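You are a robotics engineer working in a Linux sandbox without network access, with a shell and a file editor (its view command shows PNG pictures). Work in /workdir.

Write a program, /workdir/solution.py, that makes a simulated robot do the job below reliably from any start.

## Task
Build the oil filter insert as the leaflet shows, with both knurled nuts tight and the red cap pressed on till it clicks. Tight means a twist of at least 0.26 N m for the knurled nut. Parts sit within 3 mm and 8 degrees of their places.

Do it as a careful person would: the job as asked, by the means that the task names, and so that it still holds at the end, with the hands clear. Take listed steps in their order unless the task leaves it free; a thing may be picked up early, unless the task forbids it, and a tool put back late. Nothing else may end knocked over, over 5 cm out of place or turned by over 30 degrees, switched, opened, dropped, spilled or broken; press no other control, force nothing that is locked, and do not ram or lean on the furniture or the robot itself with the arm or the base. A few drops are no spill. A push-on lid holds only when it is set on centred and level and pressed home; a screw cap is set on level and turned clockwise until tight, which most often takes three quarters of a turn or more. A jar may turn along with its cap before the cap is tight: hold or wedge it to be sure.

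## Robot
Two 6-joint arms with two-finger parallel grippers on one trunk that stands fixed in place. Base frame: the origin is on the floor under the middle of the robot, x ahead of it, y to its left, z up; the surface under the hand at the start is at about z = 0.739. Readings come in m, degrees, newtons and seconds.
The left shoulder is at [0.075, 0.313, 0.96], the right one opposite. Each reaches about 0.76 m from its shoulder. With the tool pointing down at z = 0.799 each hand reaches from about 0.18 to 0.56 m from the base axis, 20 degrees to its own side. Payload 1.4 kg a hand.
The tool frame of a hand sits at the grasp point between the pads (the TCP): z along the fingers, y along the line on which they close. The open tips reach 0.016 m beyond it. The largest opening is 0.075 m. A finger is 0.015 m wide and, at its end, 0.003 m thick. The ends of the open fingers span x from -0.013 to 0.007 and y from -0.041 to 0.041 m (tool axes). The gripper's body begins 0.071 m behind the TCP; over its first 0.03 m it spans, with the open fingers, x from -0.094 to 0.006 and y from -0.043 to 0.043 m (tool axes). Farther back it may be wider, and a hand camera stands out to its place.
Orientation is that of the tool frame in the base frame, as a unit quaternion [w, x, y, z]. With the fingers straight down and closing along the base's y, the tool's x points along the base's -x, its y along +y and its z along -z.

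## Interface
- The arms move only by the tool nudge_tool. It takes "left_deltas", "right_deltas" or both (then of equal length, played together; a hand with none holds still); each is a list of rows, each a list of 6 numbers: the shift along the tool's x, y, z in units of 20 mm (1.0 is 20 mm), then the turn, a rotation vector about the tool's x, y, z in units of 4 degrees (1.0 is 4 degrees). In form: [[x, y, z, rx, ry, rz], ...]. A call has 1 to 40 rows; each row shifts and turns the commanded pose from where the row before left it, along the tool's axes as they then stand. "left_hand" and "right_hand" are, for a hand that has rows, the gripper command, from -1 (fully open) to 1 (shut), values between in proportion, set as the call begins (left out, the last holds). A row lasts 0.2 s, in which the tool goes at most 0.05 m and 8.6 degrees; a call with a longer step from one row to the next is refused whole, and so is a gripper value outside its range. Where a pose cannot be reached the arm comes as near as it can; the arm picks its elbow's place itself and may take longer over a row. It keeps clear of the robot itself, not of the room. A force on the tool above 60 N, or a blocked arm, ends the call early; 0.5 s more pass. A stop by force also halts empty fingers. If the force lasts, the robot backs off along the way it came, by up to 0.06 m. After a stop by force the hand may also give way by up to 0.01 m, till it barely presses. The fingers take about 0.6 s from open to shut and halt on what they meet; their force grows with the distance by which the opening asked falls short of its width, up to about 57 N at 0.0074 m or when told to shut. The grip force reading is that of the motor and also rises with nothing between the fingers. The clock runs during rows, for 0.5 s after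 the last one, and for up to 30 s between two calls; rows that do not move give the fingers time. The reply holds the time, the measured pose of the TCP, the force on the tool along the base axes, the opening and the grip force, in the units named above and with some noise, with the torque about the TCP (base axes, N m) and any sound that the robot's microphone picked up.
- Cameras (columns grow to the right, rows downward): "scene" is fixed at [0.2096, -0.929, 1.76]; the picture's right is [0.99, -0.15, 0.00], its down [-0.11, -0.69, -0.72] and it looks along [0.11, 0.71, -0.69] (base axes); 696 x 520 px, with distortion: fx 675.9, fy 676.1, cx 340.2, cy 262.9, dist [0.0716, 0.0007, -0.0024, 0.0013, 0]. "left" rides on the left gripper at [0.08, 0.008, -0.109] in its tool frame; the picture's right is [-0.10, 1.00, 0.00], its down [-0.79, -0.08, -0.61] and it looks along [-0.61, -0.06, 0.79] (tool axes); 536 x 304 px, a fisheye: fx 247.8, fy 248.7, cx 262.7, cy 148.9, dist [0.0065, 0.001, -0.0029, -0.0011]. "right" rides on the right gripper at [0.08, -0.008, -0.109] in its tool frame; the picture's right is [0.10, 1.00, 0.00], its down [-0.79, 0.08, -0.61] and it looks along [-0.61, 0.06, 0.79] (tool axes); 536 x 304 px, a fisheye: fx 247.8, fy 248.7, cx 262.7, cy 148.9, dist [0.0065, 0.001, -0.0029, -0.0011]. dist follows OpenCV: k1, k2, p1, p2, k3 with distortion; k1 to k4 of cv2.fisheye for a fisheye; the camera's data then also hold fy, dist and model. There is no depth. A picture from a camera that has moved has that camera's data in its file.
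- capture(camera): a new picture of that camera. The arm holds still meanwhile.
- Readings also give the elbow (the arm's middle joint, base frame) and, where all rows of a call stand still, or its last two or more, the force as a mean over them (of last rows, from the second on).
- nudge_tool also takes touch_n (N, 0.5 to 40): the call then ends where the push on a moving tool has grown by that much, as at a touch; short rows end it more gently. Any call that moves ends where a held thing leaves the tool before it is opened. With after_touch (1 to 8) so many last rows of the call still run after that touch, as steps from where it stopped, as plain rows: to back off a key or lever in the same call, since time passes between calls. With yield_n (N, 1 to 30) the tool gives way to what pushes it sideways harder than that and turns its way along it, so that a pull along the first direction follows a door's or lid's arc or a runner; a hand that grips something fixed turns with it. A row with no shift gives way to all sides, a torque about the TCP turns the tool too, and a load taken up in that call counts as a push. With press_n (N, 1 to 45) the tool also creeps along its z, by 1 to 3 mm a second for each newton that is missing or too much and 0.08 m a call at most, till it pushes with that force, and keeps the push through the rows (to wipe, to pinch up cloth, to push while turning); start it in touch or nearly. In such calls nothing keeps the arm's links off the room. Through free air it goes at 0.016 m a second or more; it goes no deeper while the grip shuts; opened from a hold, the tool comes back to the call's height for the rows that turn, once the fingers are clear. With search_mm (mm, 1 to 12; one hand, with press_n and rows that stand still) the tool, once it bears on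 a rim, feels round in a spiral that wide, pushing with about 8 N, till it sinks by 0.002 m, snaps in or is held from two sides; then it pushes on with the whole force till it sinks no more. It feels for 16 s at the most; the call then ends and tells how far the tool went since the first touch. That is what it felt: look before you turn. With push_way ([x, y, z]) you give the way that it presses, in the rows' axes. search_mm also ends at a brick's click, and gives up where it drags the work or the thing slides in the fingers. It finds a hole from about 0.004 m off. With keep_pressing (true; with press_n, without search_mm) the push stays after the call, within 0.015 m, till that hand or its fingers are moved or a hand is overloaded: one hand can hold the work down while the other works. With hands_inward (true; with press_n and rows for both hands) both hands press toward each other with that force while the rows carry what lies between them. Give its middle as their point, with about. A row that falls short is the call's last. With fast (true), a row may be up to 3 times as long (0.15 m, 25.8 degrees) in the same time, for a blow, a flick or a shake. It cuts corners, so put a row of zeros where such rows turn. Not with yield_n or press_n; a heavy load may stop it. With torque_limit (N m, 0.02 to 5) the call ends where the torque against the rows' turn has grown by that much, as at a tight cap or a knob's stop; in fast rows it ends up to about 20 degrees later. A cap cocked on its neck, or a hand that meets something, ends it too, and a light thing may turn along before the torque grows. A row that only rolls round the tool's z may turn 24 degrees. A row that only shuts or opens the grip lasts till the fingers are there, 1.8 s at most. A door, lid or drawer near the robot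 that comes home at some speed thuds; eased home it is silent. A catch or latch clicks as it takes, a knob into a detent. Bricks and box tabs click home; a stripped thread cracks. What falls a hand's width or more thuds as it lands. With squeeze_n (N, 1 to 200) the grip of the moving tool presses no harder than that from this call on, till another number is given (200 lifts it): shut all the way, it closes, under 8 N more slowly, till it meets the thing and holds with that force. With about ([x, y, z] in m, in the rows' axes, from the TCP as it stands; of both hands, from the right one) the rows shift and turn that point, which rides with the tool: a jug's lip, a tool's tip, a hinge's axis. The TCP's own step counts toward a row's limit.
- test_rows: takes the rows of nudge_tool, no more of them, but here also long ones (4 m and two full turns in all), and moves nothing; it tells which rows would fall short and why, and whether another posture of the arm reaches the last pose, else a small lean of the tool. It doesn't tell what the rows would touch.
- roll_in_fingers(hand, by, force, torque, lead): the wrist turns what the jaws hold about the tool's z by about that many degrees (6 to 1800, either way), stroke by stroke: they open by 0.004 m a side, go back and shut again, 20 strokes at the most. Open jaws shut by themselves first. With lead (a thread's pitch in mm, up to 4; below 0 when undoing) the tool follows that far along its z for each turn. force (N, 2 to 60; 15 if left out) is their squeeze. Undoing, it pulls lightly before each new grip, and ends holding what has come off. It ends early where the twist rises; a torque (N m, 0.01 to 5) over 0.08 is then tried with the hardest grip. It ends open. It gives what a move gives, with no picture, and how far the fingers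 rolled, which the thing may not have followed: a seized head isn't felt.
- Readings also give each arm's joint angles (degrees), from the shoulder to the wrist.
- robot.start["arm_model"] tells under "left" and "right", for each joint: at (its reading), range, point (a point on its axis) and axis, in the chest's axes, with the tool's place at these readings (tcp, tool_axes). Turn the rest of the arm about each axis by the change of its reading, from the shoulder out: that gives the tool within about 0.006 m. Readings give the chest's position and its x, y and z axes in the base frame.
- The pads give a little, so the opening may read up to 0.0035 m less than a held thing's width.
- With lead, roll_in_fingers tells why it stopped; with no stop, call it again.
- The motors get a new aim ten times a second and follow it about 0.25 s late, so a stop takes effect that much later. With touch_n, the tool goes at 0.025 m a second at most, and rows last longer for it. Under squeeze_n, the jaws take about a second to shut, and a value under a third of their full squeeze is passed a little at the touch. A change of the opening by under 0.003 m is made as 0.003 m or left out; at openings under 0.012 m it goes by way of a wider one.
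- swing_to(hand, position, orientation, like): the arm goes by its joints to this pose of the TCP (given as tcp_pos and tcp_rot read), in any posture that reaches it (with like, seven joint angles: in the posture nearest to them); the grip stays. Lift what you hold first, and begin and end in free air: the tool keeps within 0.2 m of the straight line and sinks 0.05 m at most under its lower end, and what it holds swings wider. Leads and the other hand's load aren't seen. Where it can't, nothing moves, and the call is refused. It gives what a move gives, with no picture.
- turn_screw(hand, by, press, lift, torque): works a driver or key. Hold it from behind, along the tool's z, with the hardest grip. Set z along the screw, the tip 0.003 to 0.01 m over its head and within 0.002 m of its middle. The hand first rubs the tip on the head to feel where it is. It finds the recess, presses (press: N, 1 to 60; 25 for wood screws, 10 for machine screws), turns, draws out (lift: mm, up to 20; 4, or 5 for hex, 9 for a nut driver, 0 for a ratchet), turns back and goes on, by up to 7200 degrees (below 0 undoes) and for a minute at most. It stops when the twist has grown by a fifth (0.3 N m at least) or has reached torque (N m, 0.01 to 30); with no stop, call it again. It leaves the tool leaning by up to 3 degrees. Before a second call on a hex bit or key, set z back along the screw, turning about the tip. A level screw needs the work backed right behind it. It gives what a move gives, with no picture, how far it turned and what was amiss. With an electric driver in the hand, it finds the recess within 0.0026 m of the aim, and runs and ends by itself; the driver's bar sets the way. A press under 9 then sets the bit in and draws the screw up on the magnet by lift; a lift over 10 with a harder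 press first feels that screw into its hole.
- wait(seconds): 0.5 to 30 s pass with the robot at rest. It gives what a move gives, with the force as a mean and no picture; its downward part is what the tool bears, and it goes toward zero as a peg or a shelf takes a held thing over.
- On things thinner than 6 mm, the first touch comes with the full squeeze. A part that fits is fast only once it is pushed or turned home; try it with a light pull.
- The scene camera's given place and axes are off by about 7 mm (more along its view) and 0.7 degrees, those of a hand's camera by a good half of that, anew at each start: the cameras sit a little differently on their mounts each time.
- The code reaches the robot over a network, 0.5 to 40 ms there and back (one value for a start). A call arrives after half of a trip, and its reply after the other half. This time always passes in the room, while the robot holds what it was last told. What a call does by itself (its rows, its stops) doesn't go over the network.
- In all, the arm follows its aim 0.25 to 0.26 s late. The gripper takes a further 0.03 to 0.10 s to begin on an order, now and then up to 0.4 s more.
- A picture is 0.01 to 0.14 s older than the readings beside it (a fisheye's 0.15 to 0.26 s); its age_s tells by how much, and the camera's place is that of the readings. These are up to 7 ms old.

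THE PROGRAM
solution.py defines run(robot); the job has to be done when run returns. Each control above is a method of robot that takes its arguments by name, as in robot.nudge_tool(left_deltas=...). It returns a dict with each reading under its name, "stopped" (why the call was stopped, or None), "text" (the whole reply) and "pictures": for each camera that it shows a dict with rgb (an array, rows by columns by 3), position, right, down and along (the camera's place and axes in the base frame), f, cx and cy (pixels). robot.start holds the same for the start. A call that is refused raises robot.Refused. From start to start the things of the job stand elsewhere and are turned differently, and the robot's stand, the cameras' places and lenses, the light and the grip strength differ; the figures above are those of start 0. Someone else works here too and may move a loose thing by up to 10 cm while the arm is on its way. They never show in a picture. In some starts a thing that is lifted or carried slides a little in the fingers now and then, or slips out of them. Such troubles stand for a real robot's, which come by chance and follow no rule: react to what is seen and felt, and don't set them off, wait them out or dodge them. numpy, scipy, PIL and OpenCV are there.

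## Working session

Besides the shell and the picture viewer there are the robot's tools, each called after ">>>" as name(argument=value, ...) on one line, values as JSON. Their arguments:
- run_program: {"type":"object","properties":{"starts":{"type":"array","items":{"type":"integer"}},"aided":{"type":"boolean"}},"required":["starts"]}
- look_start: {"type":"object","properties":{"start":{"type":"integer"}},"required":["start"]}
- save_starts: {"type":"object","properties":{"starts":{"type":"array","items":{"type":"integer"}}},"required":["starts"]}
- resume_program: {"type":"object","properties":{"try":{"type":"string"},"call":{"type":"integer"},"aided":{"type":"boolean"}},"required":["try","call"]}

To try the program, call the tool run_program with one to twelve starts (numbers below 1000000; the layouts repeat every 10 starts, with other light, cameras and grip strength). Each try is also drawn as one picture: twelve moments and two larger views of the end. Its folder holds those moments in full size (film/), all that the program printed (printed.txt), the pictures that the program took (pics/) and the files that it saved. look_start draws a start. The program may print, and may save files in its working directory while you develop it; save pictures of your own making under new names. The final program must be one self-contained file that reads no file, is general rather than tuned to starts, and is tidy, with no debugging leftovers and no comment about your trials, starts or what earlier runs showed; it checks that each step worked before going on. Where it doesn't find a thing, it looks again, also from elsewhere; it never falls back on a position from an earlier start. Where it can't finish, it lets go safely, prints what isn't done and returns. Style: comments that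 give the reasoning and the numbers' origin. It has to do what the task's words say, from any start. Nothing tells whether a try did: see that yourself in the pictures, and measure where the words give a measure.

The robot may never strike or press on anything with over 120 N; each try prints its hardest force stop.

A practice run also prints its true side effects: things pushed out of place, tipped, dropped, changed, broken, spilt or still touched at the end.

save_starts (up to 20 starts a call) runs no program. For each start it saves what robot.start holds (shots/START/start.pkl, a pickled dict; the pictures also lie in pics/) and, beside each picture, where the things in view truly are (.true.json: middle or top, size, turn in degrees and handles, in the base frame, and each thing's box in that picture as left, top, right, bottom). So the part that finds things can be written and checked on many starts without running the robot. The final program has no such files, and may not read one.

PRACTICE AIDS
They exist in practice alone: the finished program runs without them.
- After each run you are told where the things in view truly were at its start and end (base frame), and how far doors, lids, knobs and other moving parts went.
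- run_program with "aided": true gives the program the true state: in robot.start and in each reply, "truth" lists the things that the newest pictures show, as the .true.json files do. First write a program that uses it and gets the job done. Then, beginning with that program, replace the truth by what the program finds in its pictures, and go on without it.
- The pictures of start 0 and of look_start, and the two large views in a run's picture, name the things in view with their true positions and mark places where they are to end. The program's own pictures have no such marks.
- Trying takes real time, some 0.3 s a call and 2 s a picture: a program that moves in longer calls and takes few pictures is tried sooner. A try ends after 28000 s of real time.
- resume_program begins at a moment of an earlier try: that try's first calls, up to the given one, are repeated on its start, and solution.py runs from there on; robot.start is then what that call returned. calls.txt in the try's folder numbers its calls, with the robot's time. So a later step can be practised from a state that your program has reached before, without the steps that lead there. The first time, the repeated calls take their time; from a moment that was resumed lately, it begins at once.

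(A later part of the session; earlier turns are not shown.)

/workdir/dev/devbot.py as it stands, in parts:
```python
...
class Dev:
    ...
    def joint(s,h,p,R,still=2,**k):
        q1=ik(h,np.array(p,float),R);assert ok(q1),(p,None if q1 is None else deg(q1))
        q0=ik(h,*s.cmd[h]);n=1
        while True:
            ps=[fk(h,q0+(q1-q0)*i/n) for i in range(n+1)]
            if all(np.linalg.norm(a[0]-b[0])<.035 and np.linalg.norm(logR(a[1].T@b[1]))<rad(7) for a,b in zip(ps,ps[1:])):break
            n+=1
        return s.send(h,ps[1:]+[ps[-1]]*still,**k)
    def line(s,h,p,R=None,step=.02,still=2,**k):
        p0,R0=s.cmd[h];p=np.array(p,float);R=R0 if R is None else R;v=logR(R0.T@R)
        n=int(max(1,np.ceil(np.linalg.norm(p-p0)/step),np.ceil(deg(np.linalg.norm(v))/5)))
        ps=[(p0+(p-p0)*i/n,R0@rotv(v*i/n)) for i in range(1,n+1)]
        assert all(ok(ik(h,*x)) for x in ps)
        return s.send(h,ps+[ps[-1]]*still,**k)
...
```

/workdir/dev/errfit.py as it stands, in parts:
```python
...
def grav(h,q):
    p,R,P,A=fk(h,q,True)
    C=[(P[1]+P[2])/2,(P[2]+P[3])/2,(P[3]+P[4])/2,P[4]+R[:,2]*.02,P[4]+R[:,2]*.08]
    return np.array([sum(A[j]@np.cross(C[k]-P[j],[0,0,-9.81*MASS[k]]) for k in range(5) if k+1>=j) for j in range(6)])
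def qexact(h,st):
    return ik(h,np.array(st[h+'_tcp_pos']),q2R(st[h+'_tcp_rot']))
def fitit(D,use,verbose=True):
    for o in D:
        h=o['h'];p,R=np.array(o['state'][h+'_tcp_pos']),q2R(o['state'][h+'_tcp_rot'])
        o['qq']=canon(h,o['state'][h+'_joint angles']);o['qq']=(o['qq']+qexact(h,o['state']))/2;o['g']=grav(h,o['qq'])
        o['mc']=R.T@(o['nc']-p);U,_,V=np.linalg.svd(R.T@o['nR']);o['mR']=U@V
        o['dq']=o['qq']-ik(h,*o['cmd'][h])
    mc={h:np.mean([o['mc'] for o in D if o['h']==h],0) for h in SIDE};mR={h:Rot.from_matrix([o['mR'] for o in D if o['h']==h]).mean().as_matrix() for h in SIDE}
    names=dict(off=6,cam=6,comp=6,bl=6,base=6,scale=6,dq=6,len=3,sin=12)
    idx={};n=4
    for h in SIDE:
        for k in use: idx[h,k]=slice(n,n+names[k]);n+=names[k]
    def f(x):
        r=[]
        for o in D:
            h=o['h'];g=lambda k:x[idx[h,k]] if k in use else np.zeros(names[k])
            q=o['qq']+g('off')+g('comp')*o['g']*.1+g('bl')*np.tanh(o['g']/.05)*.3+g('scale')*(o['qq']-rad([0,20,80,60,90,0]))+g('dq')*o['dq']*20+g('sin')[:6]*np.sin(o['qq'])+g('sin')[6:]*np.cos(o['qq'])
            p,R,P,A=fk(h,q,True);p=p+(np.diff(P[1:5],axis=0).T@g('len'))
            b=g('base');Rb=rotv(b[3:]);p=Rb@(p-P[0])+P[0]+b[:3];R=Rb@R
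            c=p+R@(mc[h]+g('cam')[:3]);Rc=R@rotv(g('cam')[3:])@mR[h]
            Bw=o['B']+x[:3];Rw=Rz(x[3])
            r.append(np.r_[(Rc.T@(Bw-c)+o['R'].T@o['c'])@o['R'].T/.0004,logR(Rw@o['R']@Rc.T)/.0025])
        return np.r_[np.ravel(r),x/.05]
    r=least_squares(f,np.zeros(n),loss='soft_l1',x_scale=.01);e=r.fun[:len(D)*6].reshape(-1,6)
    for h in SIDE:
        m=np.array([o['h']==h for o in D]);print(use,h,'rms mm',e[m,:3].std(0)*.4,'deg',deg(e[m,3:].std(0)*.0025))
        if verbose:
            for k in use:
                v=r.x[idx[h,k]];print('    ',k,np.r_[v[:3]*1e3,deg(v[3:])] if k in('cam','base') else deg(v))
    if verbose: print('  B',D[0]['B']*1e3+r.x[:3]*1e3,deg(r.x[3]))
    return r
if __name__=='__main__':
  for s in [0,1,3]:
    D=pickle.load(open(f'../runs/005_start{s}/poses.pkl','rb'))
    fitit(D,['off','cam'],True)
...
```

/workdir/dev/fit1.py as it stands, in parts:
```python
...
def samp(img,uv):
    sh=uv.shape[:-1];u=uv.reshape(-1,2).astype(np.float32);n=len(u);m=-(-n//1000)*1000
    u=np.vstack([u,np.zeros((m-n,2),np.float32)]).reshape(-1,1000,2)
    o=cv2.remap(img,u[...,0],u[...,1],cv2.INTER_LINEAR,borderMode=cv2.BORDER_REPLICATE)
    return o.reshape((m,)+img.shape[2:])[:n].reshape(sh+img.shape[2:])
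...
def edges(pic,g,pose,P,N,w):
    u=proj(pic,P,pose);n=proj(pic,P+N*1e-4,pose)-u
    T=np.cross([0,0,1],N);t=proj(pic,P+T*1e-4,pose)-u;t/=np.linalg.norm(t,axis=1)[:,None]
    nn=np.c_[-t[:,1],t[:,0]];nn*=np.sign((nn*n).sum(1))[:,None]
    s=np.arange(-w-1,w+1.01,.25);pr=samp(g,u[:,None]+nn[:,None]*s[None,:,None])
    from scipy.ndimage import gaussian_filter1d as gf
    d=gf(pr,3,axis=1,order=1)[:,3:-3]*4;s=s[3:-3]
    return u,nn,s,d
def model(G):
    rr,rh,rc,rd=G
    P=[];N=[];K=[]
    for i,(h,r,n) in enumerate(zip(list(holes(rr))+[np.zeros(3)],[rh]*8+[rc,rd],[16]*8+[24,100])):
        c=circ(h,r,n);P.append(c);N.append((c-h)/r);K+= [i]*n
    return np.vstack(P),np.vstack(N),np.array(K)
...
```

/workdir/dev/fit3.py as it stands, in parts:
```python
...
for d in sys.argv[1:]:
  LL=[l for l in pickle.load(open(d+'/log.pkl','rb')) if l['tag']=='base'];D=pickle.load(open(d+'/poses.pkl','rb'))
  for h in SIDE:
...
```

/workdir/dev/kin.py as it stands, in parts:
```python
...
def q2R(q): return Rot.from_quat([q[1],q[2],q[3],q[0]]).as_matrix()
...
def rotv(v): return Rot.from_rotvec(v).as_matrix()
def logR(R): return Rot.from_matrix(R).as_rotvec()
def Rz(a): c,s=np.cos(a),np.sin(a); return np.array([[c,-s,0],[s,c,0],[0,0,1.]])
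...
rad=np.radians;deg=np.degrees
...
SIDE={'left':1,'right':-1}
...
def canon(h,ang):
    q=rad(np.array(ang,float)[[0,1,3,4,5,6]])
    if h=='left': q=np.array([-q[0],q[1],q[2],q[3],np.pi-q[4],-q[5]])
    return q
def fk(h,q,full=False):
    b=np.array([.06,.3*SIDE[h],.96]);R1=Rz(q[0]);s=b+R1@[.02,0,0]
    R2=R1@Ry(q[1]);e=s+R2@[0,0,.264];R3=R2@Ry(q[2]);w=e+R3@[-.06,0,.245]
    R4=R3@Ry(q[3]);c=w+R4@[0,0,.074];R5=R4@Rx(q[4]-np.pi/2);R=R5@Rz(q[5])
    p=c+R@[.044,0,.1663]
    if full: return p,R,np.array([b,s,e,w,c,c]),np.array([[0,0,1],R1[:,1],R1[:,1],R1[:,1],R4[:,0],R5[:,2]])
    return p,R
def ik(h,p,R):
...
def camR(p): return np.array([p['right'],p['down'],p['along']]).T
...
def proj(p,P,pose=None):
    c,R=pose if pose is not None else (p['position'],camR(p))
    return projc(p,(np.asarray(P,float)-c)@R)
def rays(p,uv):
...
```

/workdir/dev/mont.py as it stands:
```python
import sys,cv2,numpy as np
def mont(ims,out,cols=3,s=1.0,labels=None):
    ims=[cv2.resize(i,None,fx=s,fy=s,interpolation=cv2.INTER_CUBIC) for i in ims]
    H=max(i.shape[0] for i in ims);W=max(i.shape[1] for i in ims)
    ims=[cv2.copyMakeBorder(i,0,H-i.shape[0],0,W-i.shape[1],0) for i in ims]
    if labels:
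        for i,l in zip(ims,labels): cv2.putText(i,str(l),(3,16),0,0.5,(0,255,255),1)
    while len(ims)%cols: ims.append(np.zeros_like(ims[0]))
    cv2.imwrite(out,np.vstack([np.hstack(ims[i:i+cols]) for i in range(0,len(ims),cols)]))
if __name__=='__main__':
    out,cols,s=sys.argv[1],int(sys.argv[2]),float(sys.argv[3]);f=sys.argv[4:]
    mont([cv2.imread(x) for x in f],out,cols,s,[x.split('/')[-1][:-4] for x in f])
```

View /workdir/tmp/a.png

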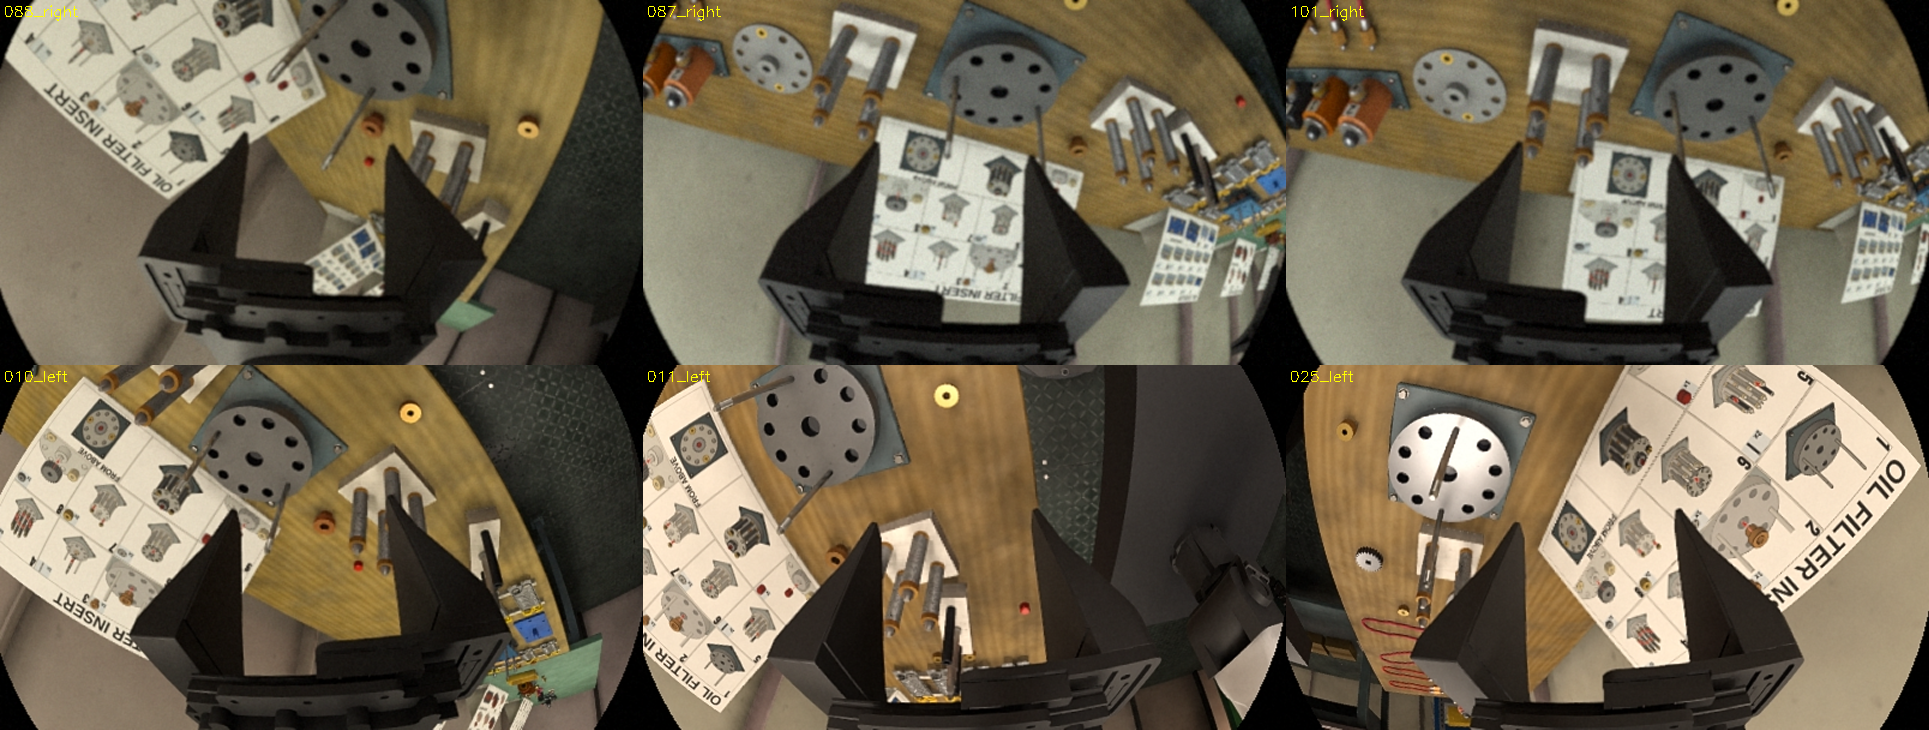

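```bash
cd /workdir/dev; cat > bundle.py <<'E'
import os;os.environ['OMP_NUM_THREADS']='1'
from fit1 import *
from errfit import grav,qexact
np.set_printoptions(precision=2,suppress=True,linewidth=200)
G=np.array([.06,.008,.012,.078]);RB=Rz(rad(90))
def meas(pic,pose,w,gam):
    g=((pic['rgb'].astype(np.float32)/255)**gam).mean(2)*255
    P,N,K=model(G);u,nn,s,d=edges(pic,g,pose,P,N,w)
    d=np.where((K==9)[:,None],abs(d),d);i=np.clip(d.argmax(1),1,len(s)-2);k=np.arange(len(i))
    a,b,c=d[k,i-1],d[k,i],d[k,i+1];off=s[i]+.25*np.clip(.5*(a-c)/(a-2*b+c-1e-9),-1,1)
    good=(b>.3*np.median(b[K<9]))&(b>=a)&(b>=c)
    return u+nn*off[:,None],nn,good,K
def cam(p,k): return dict(p,f=p['f']*(1+k[0]),fy=p['fy']*(1+k[0]+k[1]),cx=p['cx']+k[2]*250,cy=p['cy']+k[3]*250)
def jac(f,x,e=1e-6):
    r=f(x);return r,np.stack([(f(x+e*v)-r)/e for v in np.eye(len(x))],1)
def quad(d,h,gam):
    """per picture: normal equations in (pose6, lens4, bias)"""
    LL=[l for l in pickle.load(open(d+'/log.pkl','rb')) if l['tag']=='base' and l['cam']==h];D=[o for o in pickle.load(open(d+'/poses.pkl','rb')) if o['h']==h]
    P=model(G)[0];prev=None
    for l,o in zip(LL,D):
        c,R=RB.T@o['c'],RB.T@o['R'];u,n,g,K=meas(l['pic'],(c,R),2,gam)
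        f=lambda x:(((proj(cam(l['pic'],x[6:10]),P,(c+x[:3],rotv(x[3:6])@R))-u)*n).sum(1)+x[10]*(K<9))[g]
        x=np.zeros(11)
        for it in range(6):
            r,J=jac(f,x);W=1/(1+(r/.3)**2)/.25**2;H=J.T@(J*W[:,None]);x=x-np.linalg.solve(H+np.diag([0]*6+[1e6]*4+[.1]),J.T@(W*r)+np.r_[[0]*6,1e6*x[6:10],0])
        r,J=jac(f,x);o.update(c0=c,R0=R,H=H,b=J.T@(W*r)-H@x)
        o['qq']=(canon(h,o['state'][h+'_joint angles'])+qexact(h,o['state']))/2;o['g']=grav(h,o['qq'])
        p,Rt=np.array(o['state'][h+'_tcp_pos']),q2R(o['state'][h+'_tcp_rot']);o['mc']=Rt.T@(o['nc']-p);o['mR']=Rt.T@o['nR']
        o['dir']=np.zeros(6) if prev is None else np.tanh((o['qq']-prev)/.01);prev=o['qq'];o['dq']=o['qq']-ik(h,*o['cmd'][h])
    return D
names=dict(B=4,lens=4,bias=1,off=6,cam=6,comp=6,bl=6,base=6,scale=6,dq=6,len=3,dir=6)
def solve(D,use,verbose,sq=.02):
    h=D[0]['h'];mc=np.mean([o['mc'] for o in D],0);mR=Rot.from_matrix([o['mR'] for o in D]).mean().as_matrix()
    idx={};n=0
    for k in use: idx[k]=slice(n,n+names[k]);n+=names[k]
    def pred(x,o,e):
        g=lambda k:x[idx[k]] if k in use else np.zeros(names[k])
        q=o['qq']+e+g('off')+g('comp')*o['g']*.1+g('bl')*np.tanh(o['g']/.03)*.3+g('scale')*(o['qq']-rad([0,20,80,60,90,0]))+g('dq')*o['dq']*20+g('dir')*o['dir']
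        p,R,P,A=fk(h,q,True);p=p+(np.diff(P[1:5],axis=0).T@g('len'))
        b=g('base');Rb=rotv(b[3:]);p=Rb@(p-P[0])+P[0]+b[:3];R=Rb@R
        c=p+R@(mc+g('cam')[:3]);Rc=R@rotv(g('cam')[3:])@mR;Rw=Rz(g('B')[3])@RB
        return np.r_[Rw.T@(c-o['B']-g('B')[:3])-o['c0'],logR(Rw.T@Rc@o['R0'].T),g('lens'),g('bias')*10]
    x=np.zeros(n)
    for it in range(3):
        A=np.eye(n)/.05**2;bb=A@x;chi=0;E=[]
        for o in D:
            y,J=jac(lambda z:pred(z[:n],o,z[n:]),np.r_[x,np.zeros(6)]);H=J.T@o['H']@J;b=J.T@(o['H']@y+o['b'])
            Hee=H[n:,n:]+np.eye(6)/rad(sq)**2;S=np.linalg.solve(Hee,H[n:,:n]);e=np.linalg.solve(Hee,b[n:])
            A+=H[:n,:n]-H[:n,n:]@S;bb=bb+b[:n]-H[:n,n:]@e;E.append(-e)
            chi+=y@o['H']@y+2*y@o['b']+o['b'][:6]@np.linalg.solve(o['H'][:6,:6],o['b'][:6])-b[n:]@e
        x=x-np.linalg.solve(A,bb)
    print(h,use[2:],'chi/pic %.1f'%(chi/len(D)),'e',deg(np.std(E,0)))
    if verbose:
        for k in use:
            v=x[idx[k]];print('    ',k,np.r_[v[:3]*1e3,deg(v[3:])] if k in('cam','base','B','len') else v*[100,100,250,250] if k=='lens' else v*10 if k=='bias' else v*20 if k=='dq' else deg(v))
    return np.array(E)
if __name__=='__main__':
  for s in [0,1,3]:
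   for h in SIDE:
    D=quad(f'../runs/005_start{s}',h,2.2);print(s,'mount',np.mean([o['mc'] for o in D],0)*1e3,D[0]['mR'][:,2])
    b=['B','bias','off','cam']
    for u in [[],['lens'],['lens','comp'],['lens','comp','base'],['lens','comp','bl'],['lens','comp','dq']]: solve(D,b+u,False,.05)
    solve(D,b+['lens','comp','dir'],s==1,.05)
E
time python3 bundle.py
```

```text
0 mount [  80.03    8.44 -109.8 ] [-0.61 -0.06  0.79]
left ['off', 'cam'] chi/pic -257.9 e [0.07 0.05 0.03 0.04 0.05 0.04]
left ['off', 'cam', 'lens'] chi/pic -258.8 e [0.07 0.05 0.04 0.04 0.05 0.04]
left ['off', 'cam', 'lens', 'comp'] chi/pic -260.6 e [0.06 0.04 0.03 0.04 0.04 0.04]
left ['off', 'cam', 'lens', 'comp', 'base'] chi/pic -262.1 e [0.06 0.03 0.02 0.03 0.04 0.03]
left ['off', 'cam', 'lens', 'comp', 'bl'] chi/pic -260.6 e [0.06 0.04 0.03 0.04 0.04 0.04]
left ['off', 'cam', 'lens', 'comp', 'dq'] chi/pic -260.8 e [0.06 0.04 0.03 0.04 0.04 0.04]
left ['off', 'cam', 'lens', 'comp', 'dir'] chi/pic -262.1 e [0.04 0.04 0.03 0.03 0.03 0.03]
0 mount [  79.48   -7.53 -109.84] [-0.61  0.06  0.79]
right ['off', 'cam'] chi/pic -212.0 e [0.08 0.06 0.03 0.04 0.06 0.07]
right ['off', 'cam', 'lens'] chi/pic -214.2 e [0.08 0.05 0.03 0.04 0.06 0.06]
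right ['off', 'cam', 'lens', 'comp'] chi/pic -215.8 e [0.08 0.03 0.03 0.04 0.05 0.06]
right ['off', 'cam', 'lens', 'comp', 'base'] chi/pic -218.8 e [0.07 0.03 0.02 0.03 0.04 0.04]
right ['off', 'cam', 'lens', 'comp', 'bl'] chi/pic -215.9 e [0.08 0.03 0.03 0.04 0.05 0.06]
right ['off', 'cam', 'lens', 'comp', 'dq'] chi/pic -216.8 e [0.07 0.03 0.03 0.04 0.04 0.06]
right ['off', 'cam', 'lens', 'comp', 'dir'] chi/pic -217.9 e [0.05 0.03 0.03 0.04 0.04 0.06]
1 mount [  80.01    8.4  -109.72] [-0.61 -0.06  0.79]
left ['off', 'cam'] chi/pic -221.4 e [0.07 0.06 0.05 0.04 0.05 0.04]
left ['off', 'cam', 'lens'] chi/pic -222.6 e [0.07 0.06 0.05 0.03 0.05 0.04]
left ['off', 'cam', 'lens', 'comp'] chi/pic -223.7 e [0.07 0.04 0.04 0.03 0.04 0.04]
left ['off', 'cam', 'lens', 'comp', 'base'] chi/pic -227.7 e [0.07 0.02 0.01 0.02 0.04 0.03]
left ['off', 'cam', 'lens', 'comp', 'bl'] chi/pic -224.3 e [0.06 0.05 0.04 0.03 0.03 0.04]
left ['off', 'cam', 'lens', 'comp', 'dq'] chi/pic -224.3 e [0.06 0.04 0.04 0.03 0.04 0.04]
left ['off', 'cam', 'lens', 'comp', 'dir'] chi/pic -224.2 e [0.06 0.04 0.04 0.03 0.04 0.04]
     B [ 3.6   0.83  7.32 -2.35]
     bias [0.34]
     off [ 2.26 -0.41 -1.14  1.34  1.9   1.57]
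     cam [-2.3   4.51 -1.79 -0.46 -0.11  1.54]
     lens [-0.2  -0.07  1.08 -2.38]
     comp [ 0.    0.21  2.6  -0.77 -0.95  0.  ]
     dir [-0.04  0.03 -0.01 -0.03 -0.01 -0.03]
1 mount [  79.38   -7.56 -109.83] [-0.61  0.06  0.79]
right ['off', 'cam'] chi/pic -156.1 e [0.07 0.05 0.04 0.04 0.06 0.06]
right ['off', 'cam', 'lens'] chi/pic -159.2 e [0.07 0.04 0.04 0.04 0.04 0.05]
right ['off', 'cam', 'lens', 'comp'] chi/pic -160.2 e [0.06 0.04 0.04 0.04 0.04 0.05]
right ['off', 'cam', 'lens', 'comp', 'base'] chi/pic -163.8 e [0.06 0.03 0.02 0.02 0.04 0.02]
right ['off', 'cam', 'lens', 'comp', 'bl'] chi/pic -160.4 e [0.06 0.04 0.03 0.04 0.04 0.04]
right ['off', 'cam', 'lens', 'comp', 'dq'] chi/pic -160.8 e [0.06 0.04 0.04 0.04 0.04 0.05]
right ['off', 'cam', 'lens', 'comp', 'dir'] chi/pic -161.8 e [0.04 0.04 0.04 0.04 0.03 0.04]
     B [-10.1    6.39   6.1   -2.06]
     bias [0.29]
     off [ 1.69 -0.51  0.16  0.12 -0.92  2.44]
     cam [  3.94   3.95 -10.52  -0.01  -0.19   2.41]
     lens [-0.15 -0.19  1.26 -1.6 ]
     comp [0.   0.45 0.41 0.61 2.8  0.  ]
     dir [-0.08 -0.01  0.05  0.02 -0.03 -0.06]
3 mount [  80.07    8.34 -109.79] [-0.61 -0.06  0.79]
left ['off', 'cam'] chi/pic -238.9 e [0.07 0.06 0.04 0.05 0.08 0.05]
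left ['off', 'cam', 'lens'] chi/pic -241.1 e [0.07 0.06 0.05 0.05 0.06 0.04]
left ['off', 'cam', 'lens', 'comp'] chi/pic -242.6 e [0.07 0.04 0.04 0.04 0.05 0.04]
left ['off', 'cam', 'lens', 'comp', 'base'] chi/pic -246.1 e [0.07 0.03 0.02 0.03 0.04 0.03]
left ['off', 'cam', 'lens', 'comp', 'bl'] chi/pic -242.9 e [0.07 0.04 0.04 0.04 0.05 0.04]
left ['off', 'cam', 'lens', 'comp', 'dq'] chi/pic -244.1 e [0.05 0.04 0.04 0.04 0.05 0.03]
left ['off', 'cam', 'lens', 'comp', 'dir'] chi/pic -244.9 e [0.04 0.04 0.04 0.04 0.04 0.04]
3 mount [  79.51   -7.58 -109.87] [-0.61  0.06  0.79]
right ['off', 'cam'] chi/pic -119.3 e [0.08 0.05 0.04 0.04 0.05 0.04]
right ['off', 'cam', 'lens'] chi/pic -120.6 e [0.07 0.05 0.04 0.04 0.04 0.03]
right ['off', 'cam', 'lens', 'comp'] chi/pic -121.3 e [0.07 0.05 0.03 0.04 0.04 0.03]
right ['off', 'cam', 'lens', 'comp', 'base'] chi/pic -122.5 e [0.08 0.04 0.02 0.03 0.04 0.02]
right ['off', 'cam', 'lens', 'comp', 'bl'] chi/pic -121.4 e [0.07 0.05 0.03 0.04 0.04 0.03]
right ['off', 'cam', 'lens', 'comp', 'dq'] chi/pic -122.3 e [0.07 0.04 0.03 0.04 0.04 0.03]
right ['off', 'cam', 'lens', 'comp', 'dir'] chi/pic -123.8 e [0.04 0.04 0.03 0.04 0.03 0.03]
real	0m17.928s
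user	0m17.765s
sys	0m0.148s
```

```bash
cd /workdir
python3 - <<'E'
import pickle,sys;sys.path.insert(0,'dev');from mont import mont
import numpy as np,cv2
L=pickle.load(open('runs/005_start0/log.pkl','rb'))
def g(im): return (255*(im/255.)**.5).astype(np.uint8)[:,:,::-1].copy()
a=np.percentile([l['pic']['rgb'] for l in L if l['tag']=='base' and l['cam']=='left'],75,axis=0)
b=[l['pic']['rgb'] for l in L if l['tag']=='shut'][0]
out=[]
for im in(a,b):
    im=cv2.resize(g(im)[100:304,95:435],None,fx=4,fy=4,interpolation=cv2.INTER_CUBIC)
    for x in range(100,435,20): cv2.putText(im,str(x),((x-95)*4-10,12),0,.4,(0,0,255));cv2.line(im,((x-95)*4+2,14),((x-95)*4+2,24),(0,0,255))
    for y in range(100,304,20): cv2.putText(im,str(y),(14,(y-100)*4+6),0,.4,(0,0,255));cv2.line(im,(0,(y-100)*4+2),(10,(y-100)*4+2),(0,0,255))
    out.append(im)
cv2.imwrite('tmp/a.png',np.vstack(out))
E
```

```text
(no output)
```

View /workdir/tmp/a.png

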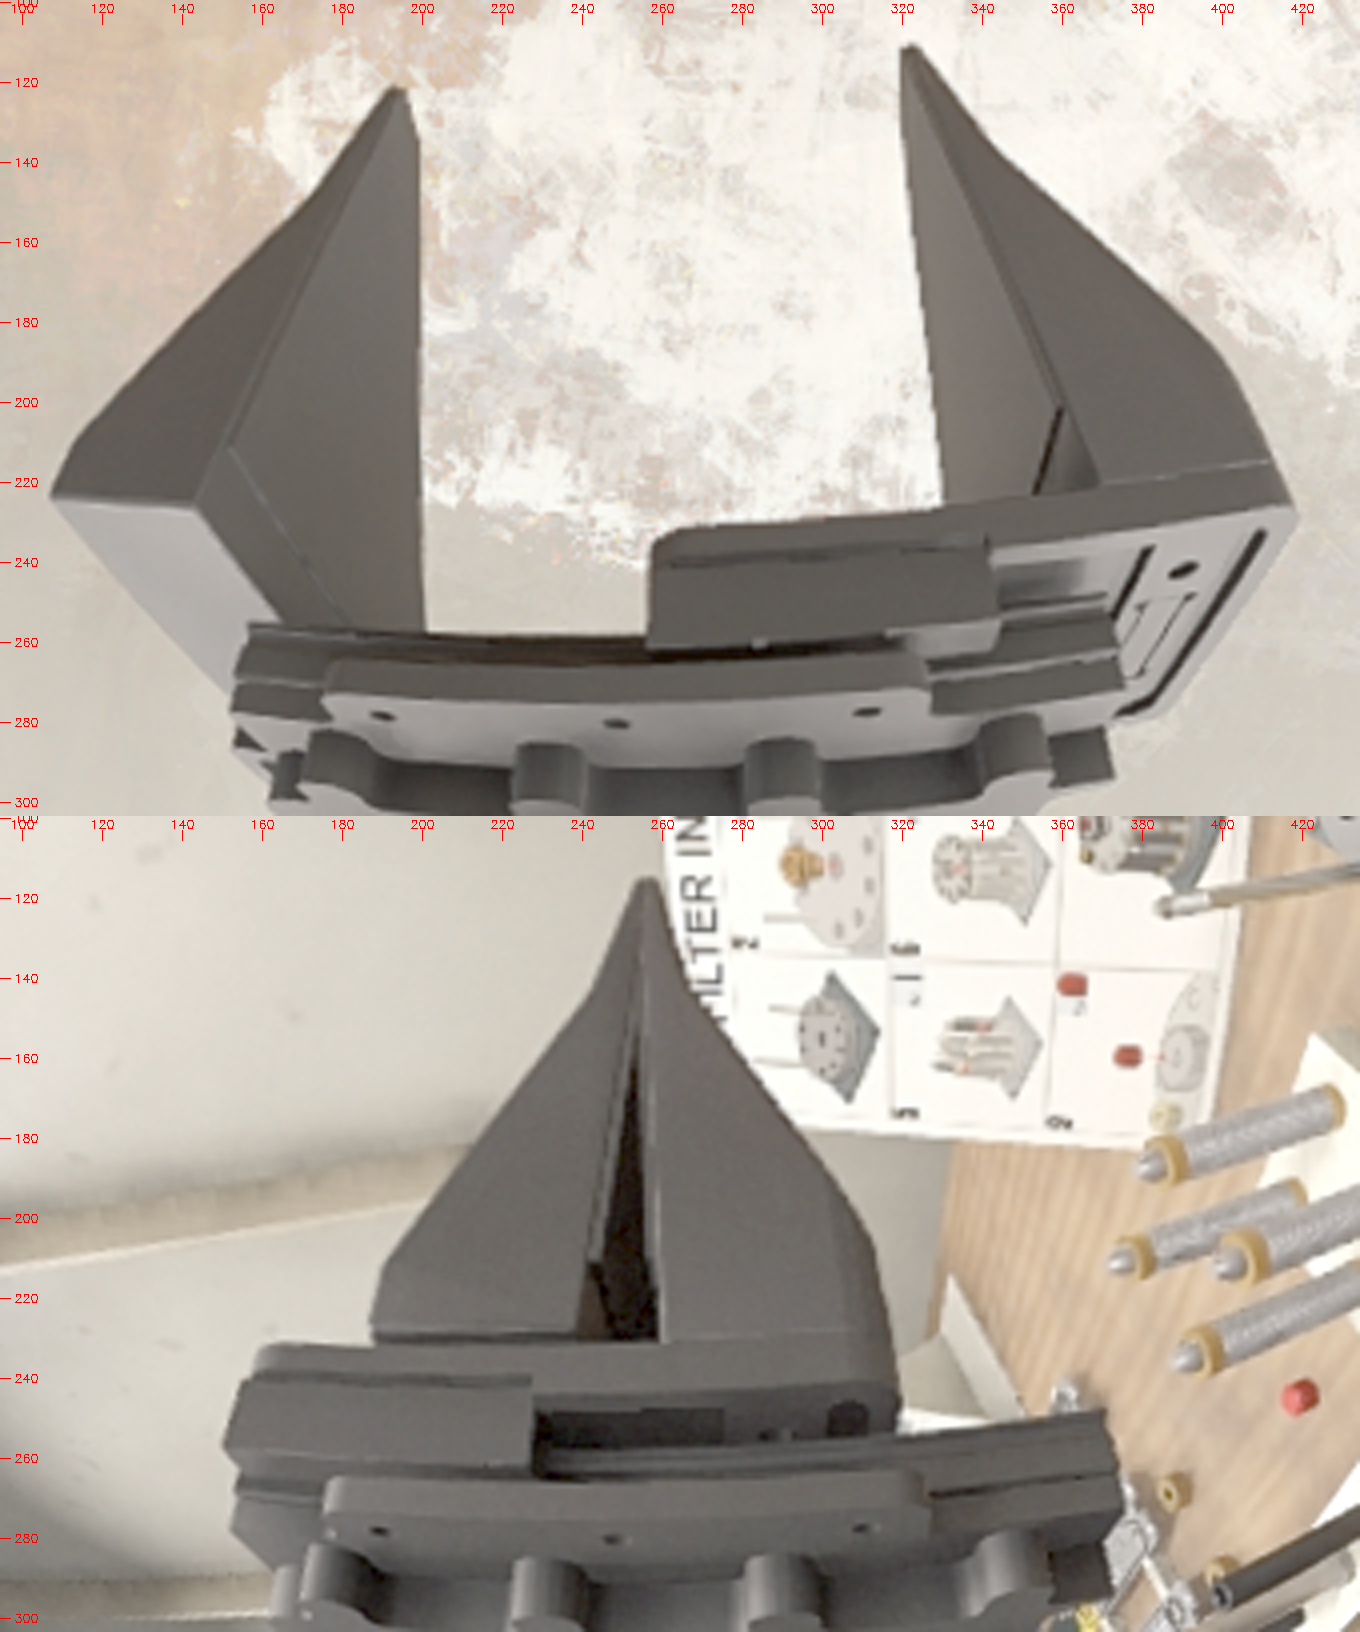

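```bash
cd /workdir/dev; cat > t1.py <<'E'
from bundle import *
L=pickle.load(open('../runs/005_start0/log.pkl','rb'))
l=[l for l in L if l['tag']=='shut'][0];p=l['pic'];st=l['state']
Rt=q2R(st['left_tcp_rot']);mR=Rt.T@camR(p);print(np.round(mR,4).tolist())
def tri(uo,uc,s):
    a=mR@rays(p,uo);b=mR@rays(p,uc)
    x,res,_,_=np.linalg.lstsq(np.c_[a,-b],[0,s*37.45,0],rcond=None);return b*x[1],res
for n,uo,uc,s in [('tipL',(194.1,121.6),(254.9,115.2),-1),('tipR',(321.9,110.9),(257.9,115.0),1),('baseLo',(107.1,223.9),(187.1,229.1),-1),('baseLi',(143.9,226.9),(238.4,229.4),-1),('baseRo',(419.4,227.1),(318.9,241.9),1),('kneeL',(113,210),(191,211),-1),('kneeR',(399,186),(305,196),1),('neckL',(172,150),(242,144),-1),('neckR',(343,137),(269,143),1)]:
    v,res=tri(uo,uc,s);print(n,v,v+[79.1,11.8,-112.5],res)
# other hand's view, rectified on the gripper's own planes (start 0 calibration)
off={'left':rad([-0.78,0.19,-0.37,-2.43,-1.2,0]),'right':rad([-1.05,0.13,0.31,-1.72,-1.11,0.23])}
ims=[]
for l,pl in zip([l for l in L if l['tag']=='grip' and l['cam']=='right'][2:5],['xz','yz','yz']):
    st=l['state'];p=l['pic']
    pr,Rr=fk('right',canon('right',st['right_joint angles'])+off['right']);Rn=q2R(st['right_tcp_rot'])
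    c=pr+Rr@(np.array([79.48-.61,-7.53+2.21,-109.84-.47])*1e-3);Rc=Rr@rotv(rad([-.41,-.58,.21]))@Rn.T@camR(p)
    pl_,Rl=fk('left',canon('left',st['left_joint angles'])+off['left'])
    a,b=np.meshgrid(np.arange(-.26,.04,.0004),np.arange(-.11,.11,.0004))
    X=np.stack([b,0*b,a] if pl=='xz' else [0*b,b,a],-1)
    print('cam in tool',Rl.T@(c-pl_))
    im=(255*(samp(p['rgb'],proj(p,X@Rl.T+pl_,(c,Rc)))/255.)**.5).astype(np.uint8)[:,:,::-1].copy()
    for v in range(-260,40,20): cv2.line(im,(int((v+260)/.4),0),(int((v+260)/.4),600),(0,255,0) if v%100==0 else (0,150,150),1)
    for v in range(-100,110,20): cv2.line(im,(0,int((v+110)/.4)),(800,int((v+110)/.4)),(0,255,0) if v%100==0 else (0,150,150),1)
    ims.append(im)
mont(ims,'../tmp/a.png',2)
E
python3 t1.py
```

```text
[[-0.0956, -0.7878, -0.6085], [0.9955, -0.0756, -0.0585], [0.0001, -0.6112, 0.7914]]
tipL [-71.94 -11.51 126.36] [ 7.16  0.29 13.86] [0.08]
tipR [-71.2   -9.64 125.  ] [ 7.9   2.16 12.5 ] [0.12]
baseLo [-70.98 -34.23  48.54] [  8.12 -22.43 -63.96] [0.48]
baseLi [-71.24 -15.29  48.32] [  7.86  -3.49 -64.18] [0.5]
baseRo [-71.31  11.48  41.26] [  7.79  23.28 -71.24] [0.15]
kneeL [-70.06 -33.95  56.25] [  9.04 -22.15 -56.25] [0.]
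kneeR [-67.95   8.78  58.82] [ 11.15  20.58 -53.68] [0.03]
neckL [-71.21 -17.09  97.82] [  7.89  -5.29 -14.68] [0.02]
neckR [-72.48  -3.84  98.63] [  6.62   7.96 -13.87] [0.05]
cam in tool [-0.   -0.29 -0.09]
cam in tool [ 0.29 -0.   -0.08]
cam in tool [ 0.29 -0.01 -0.08]
```

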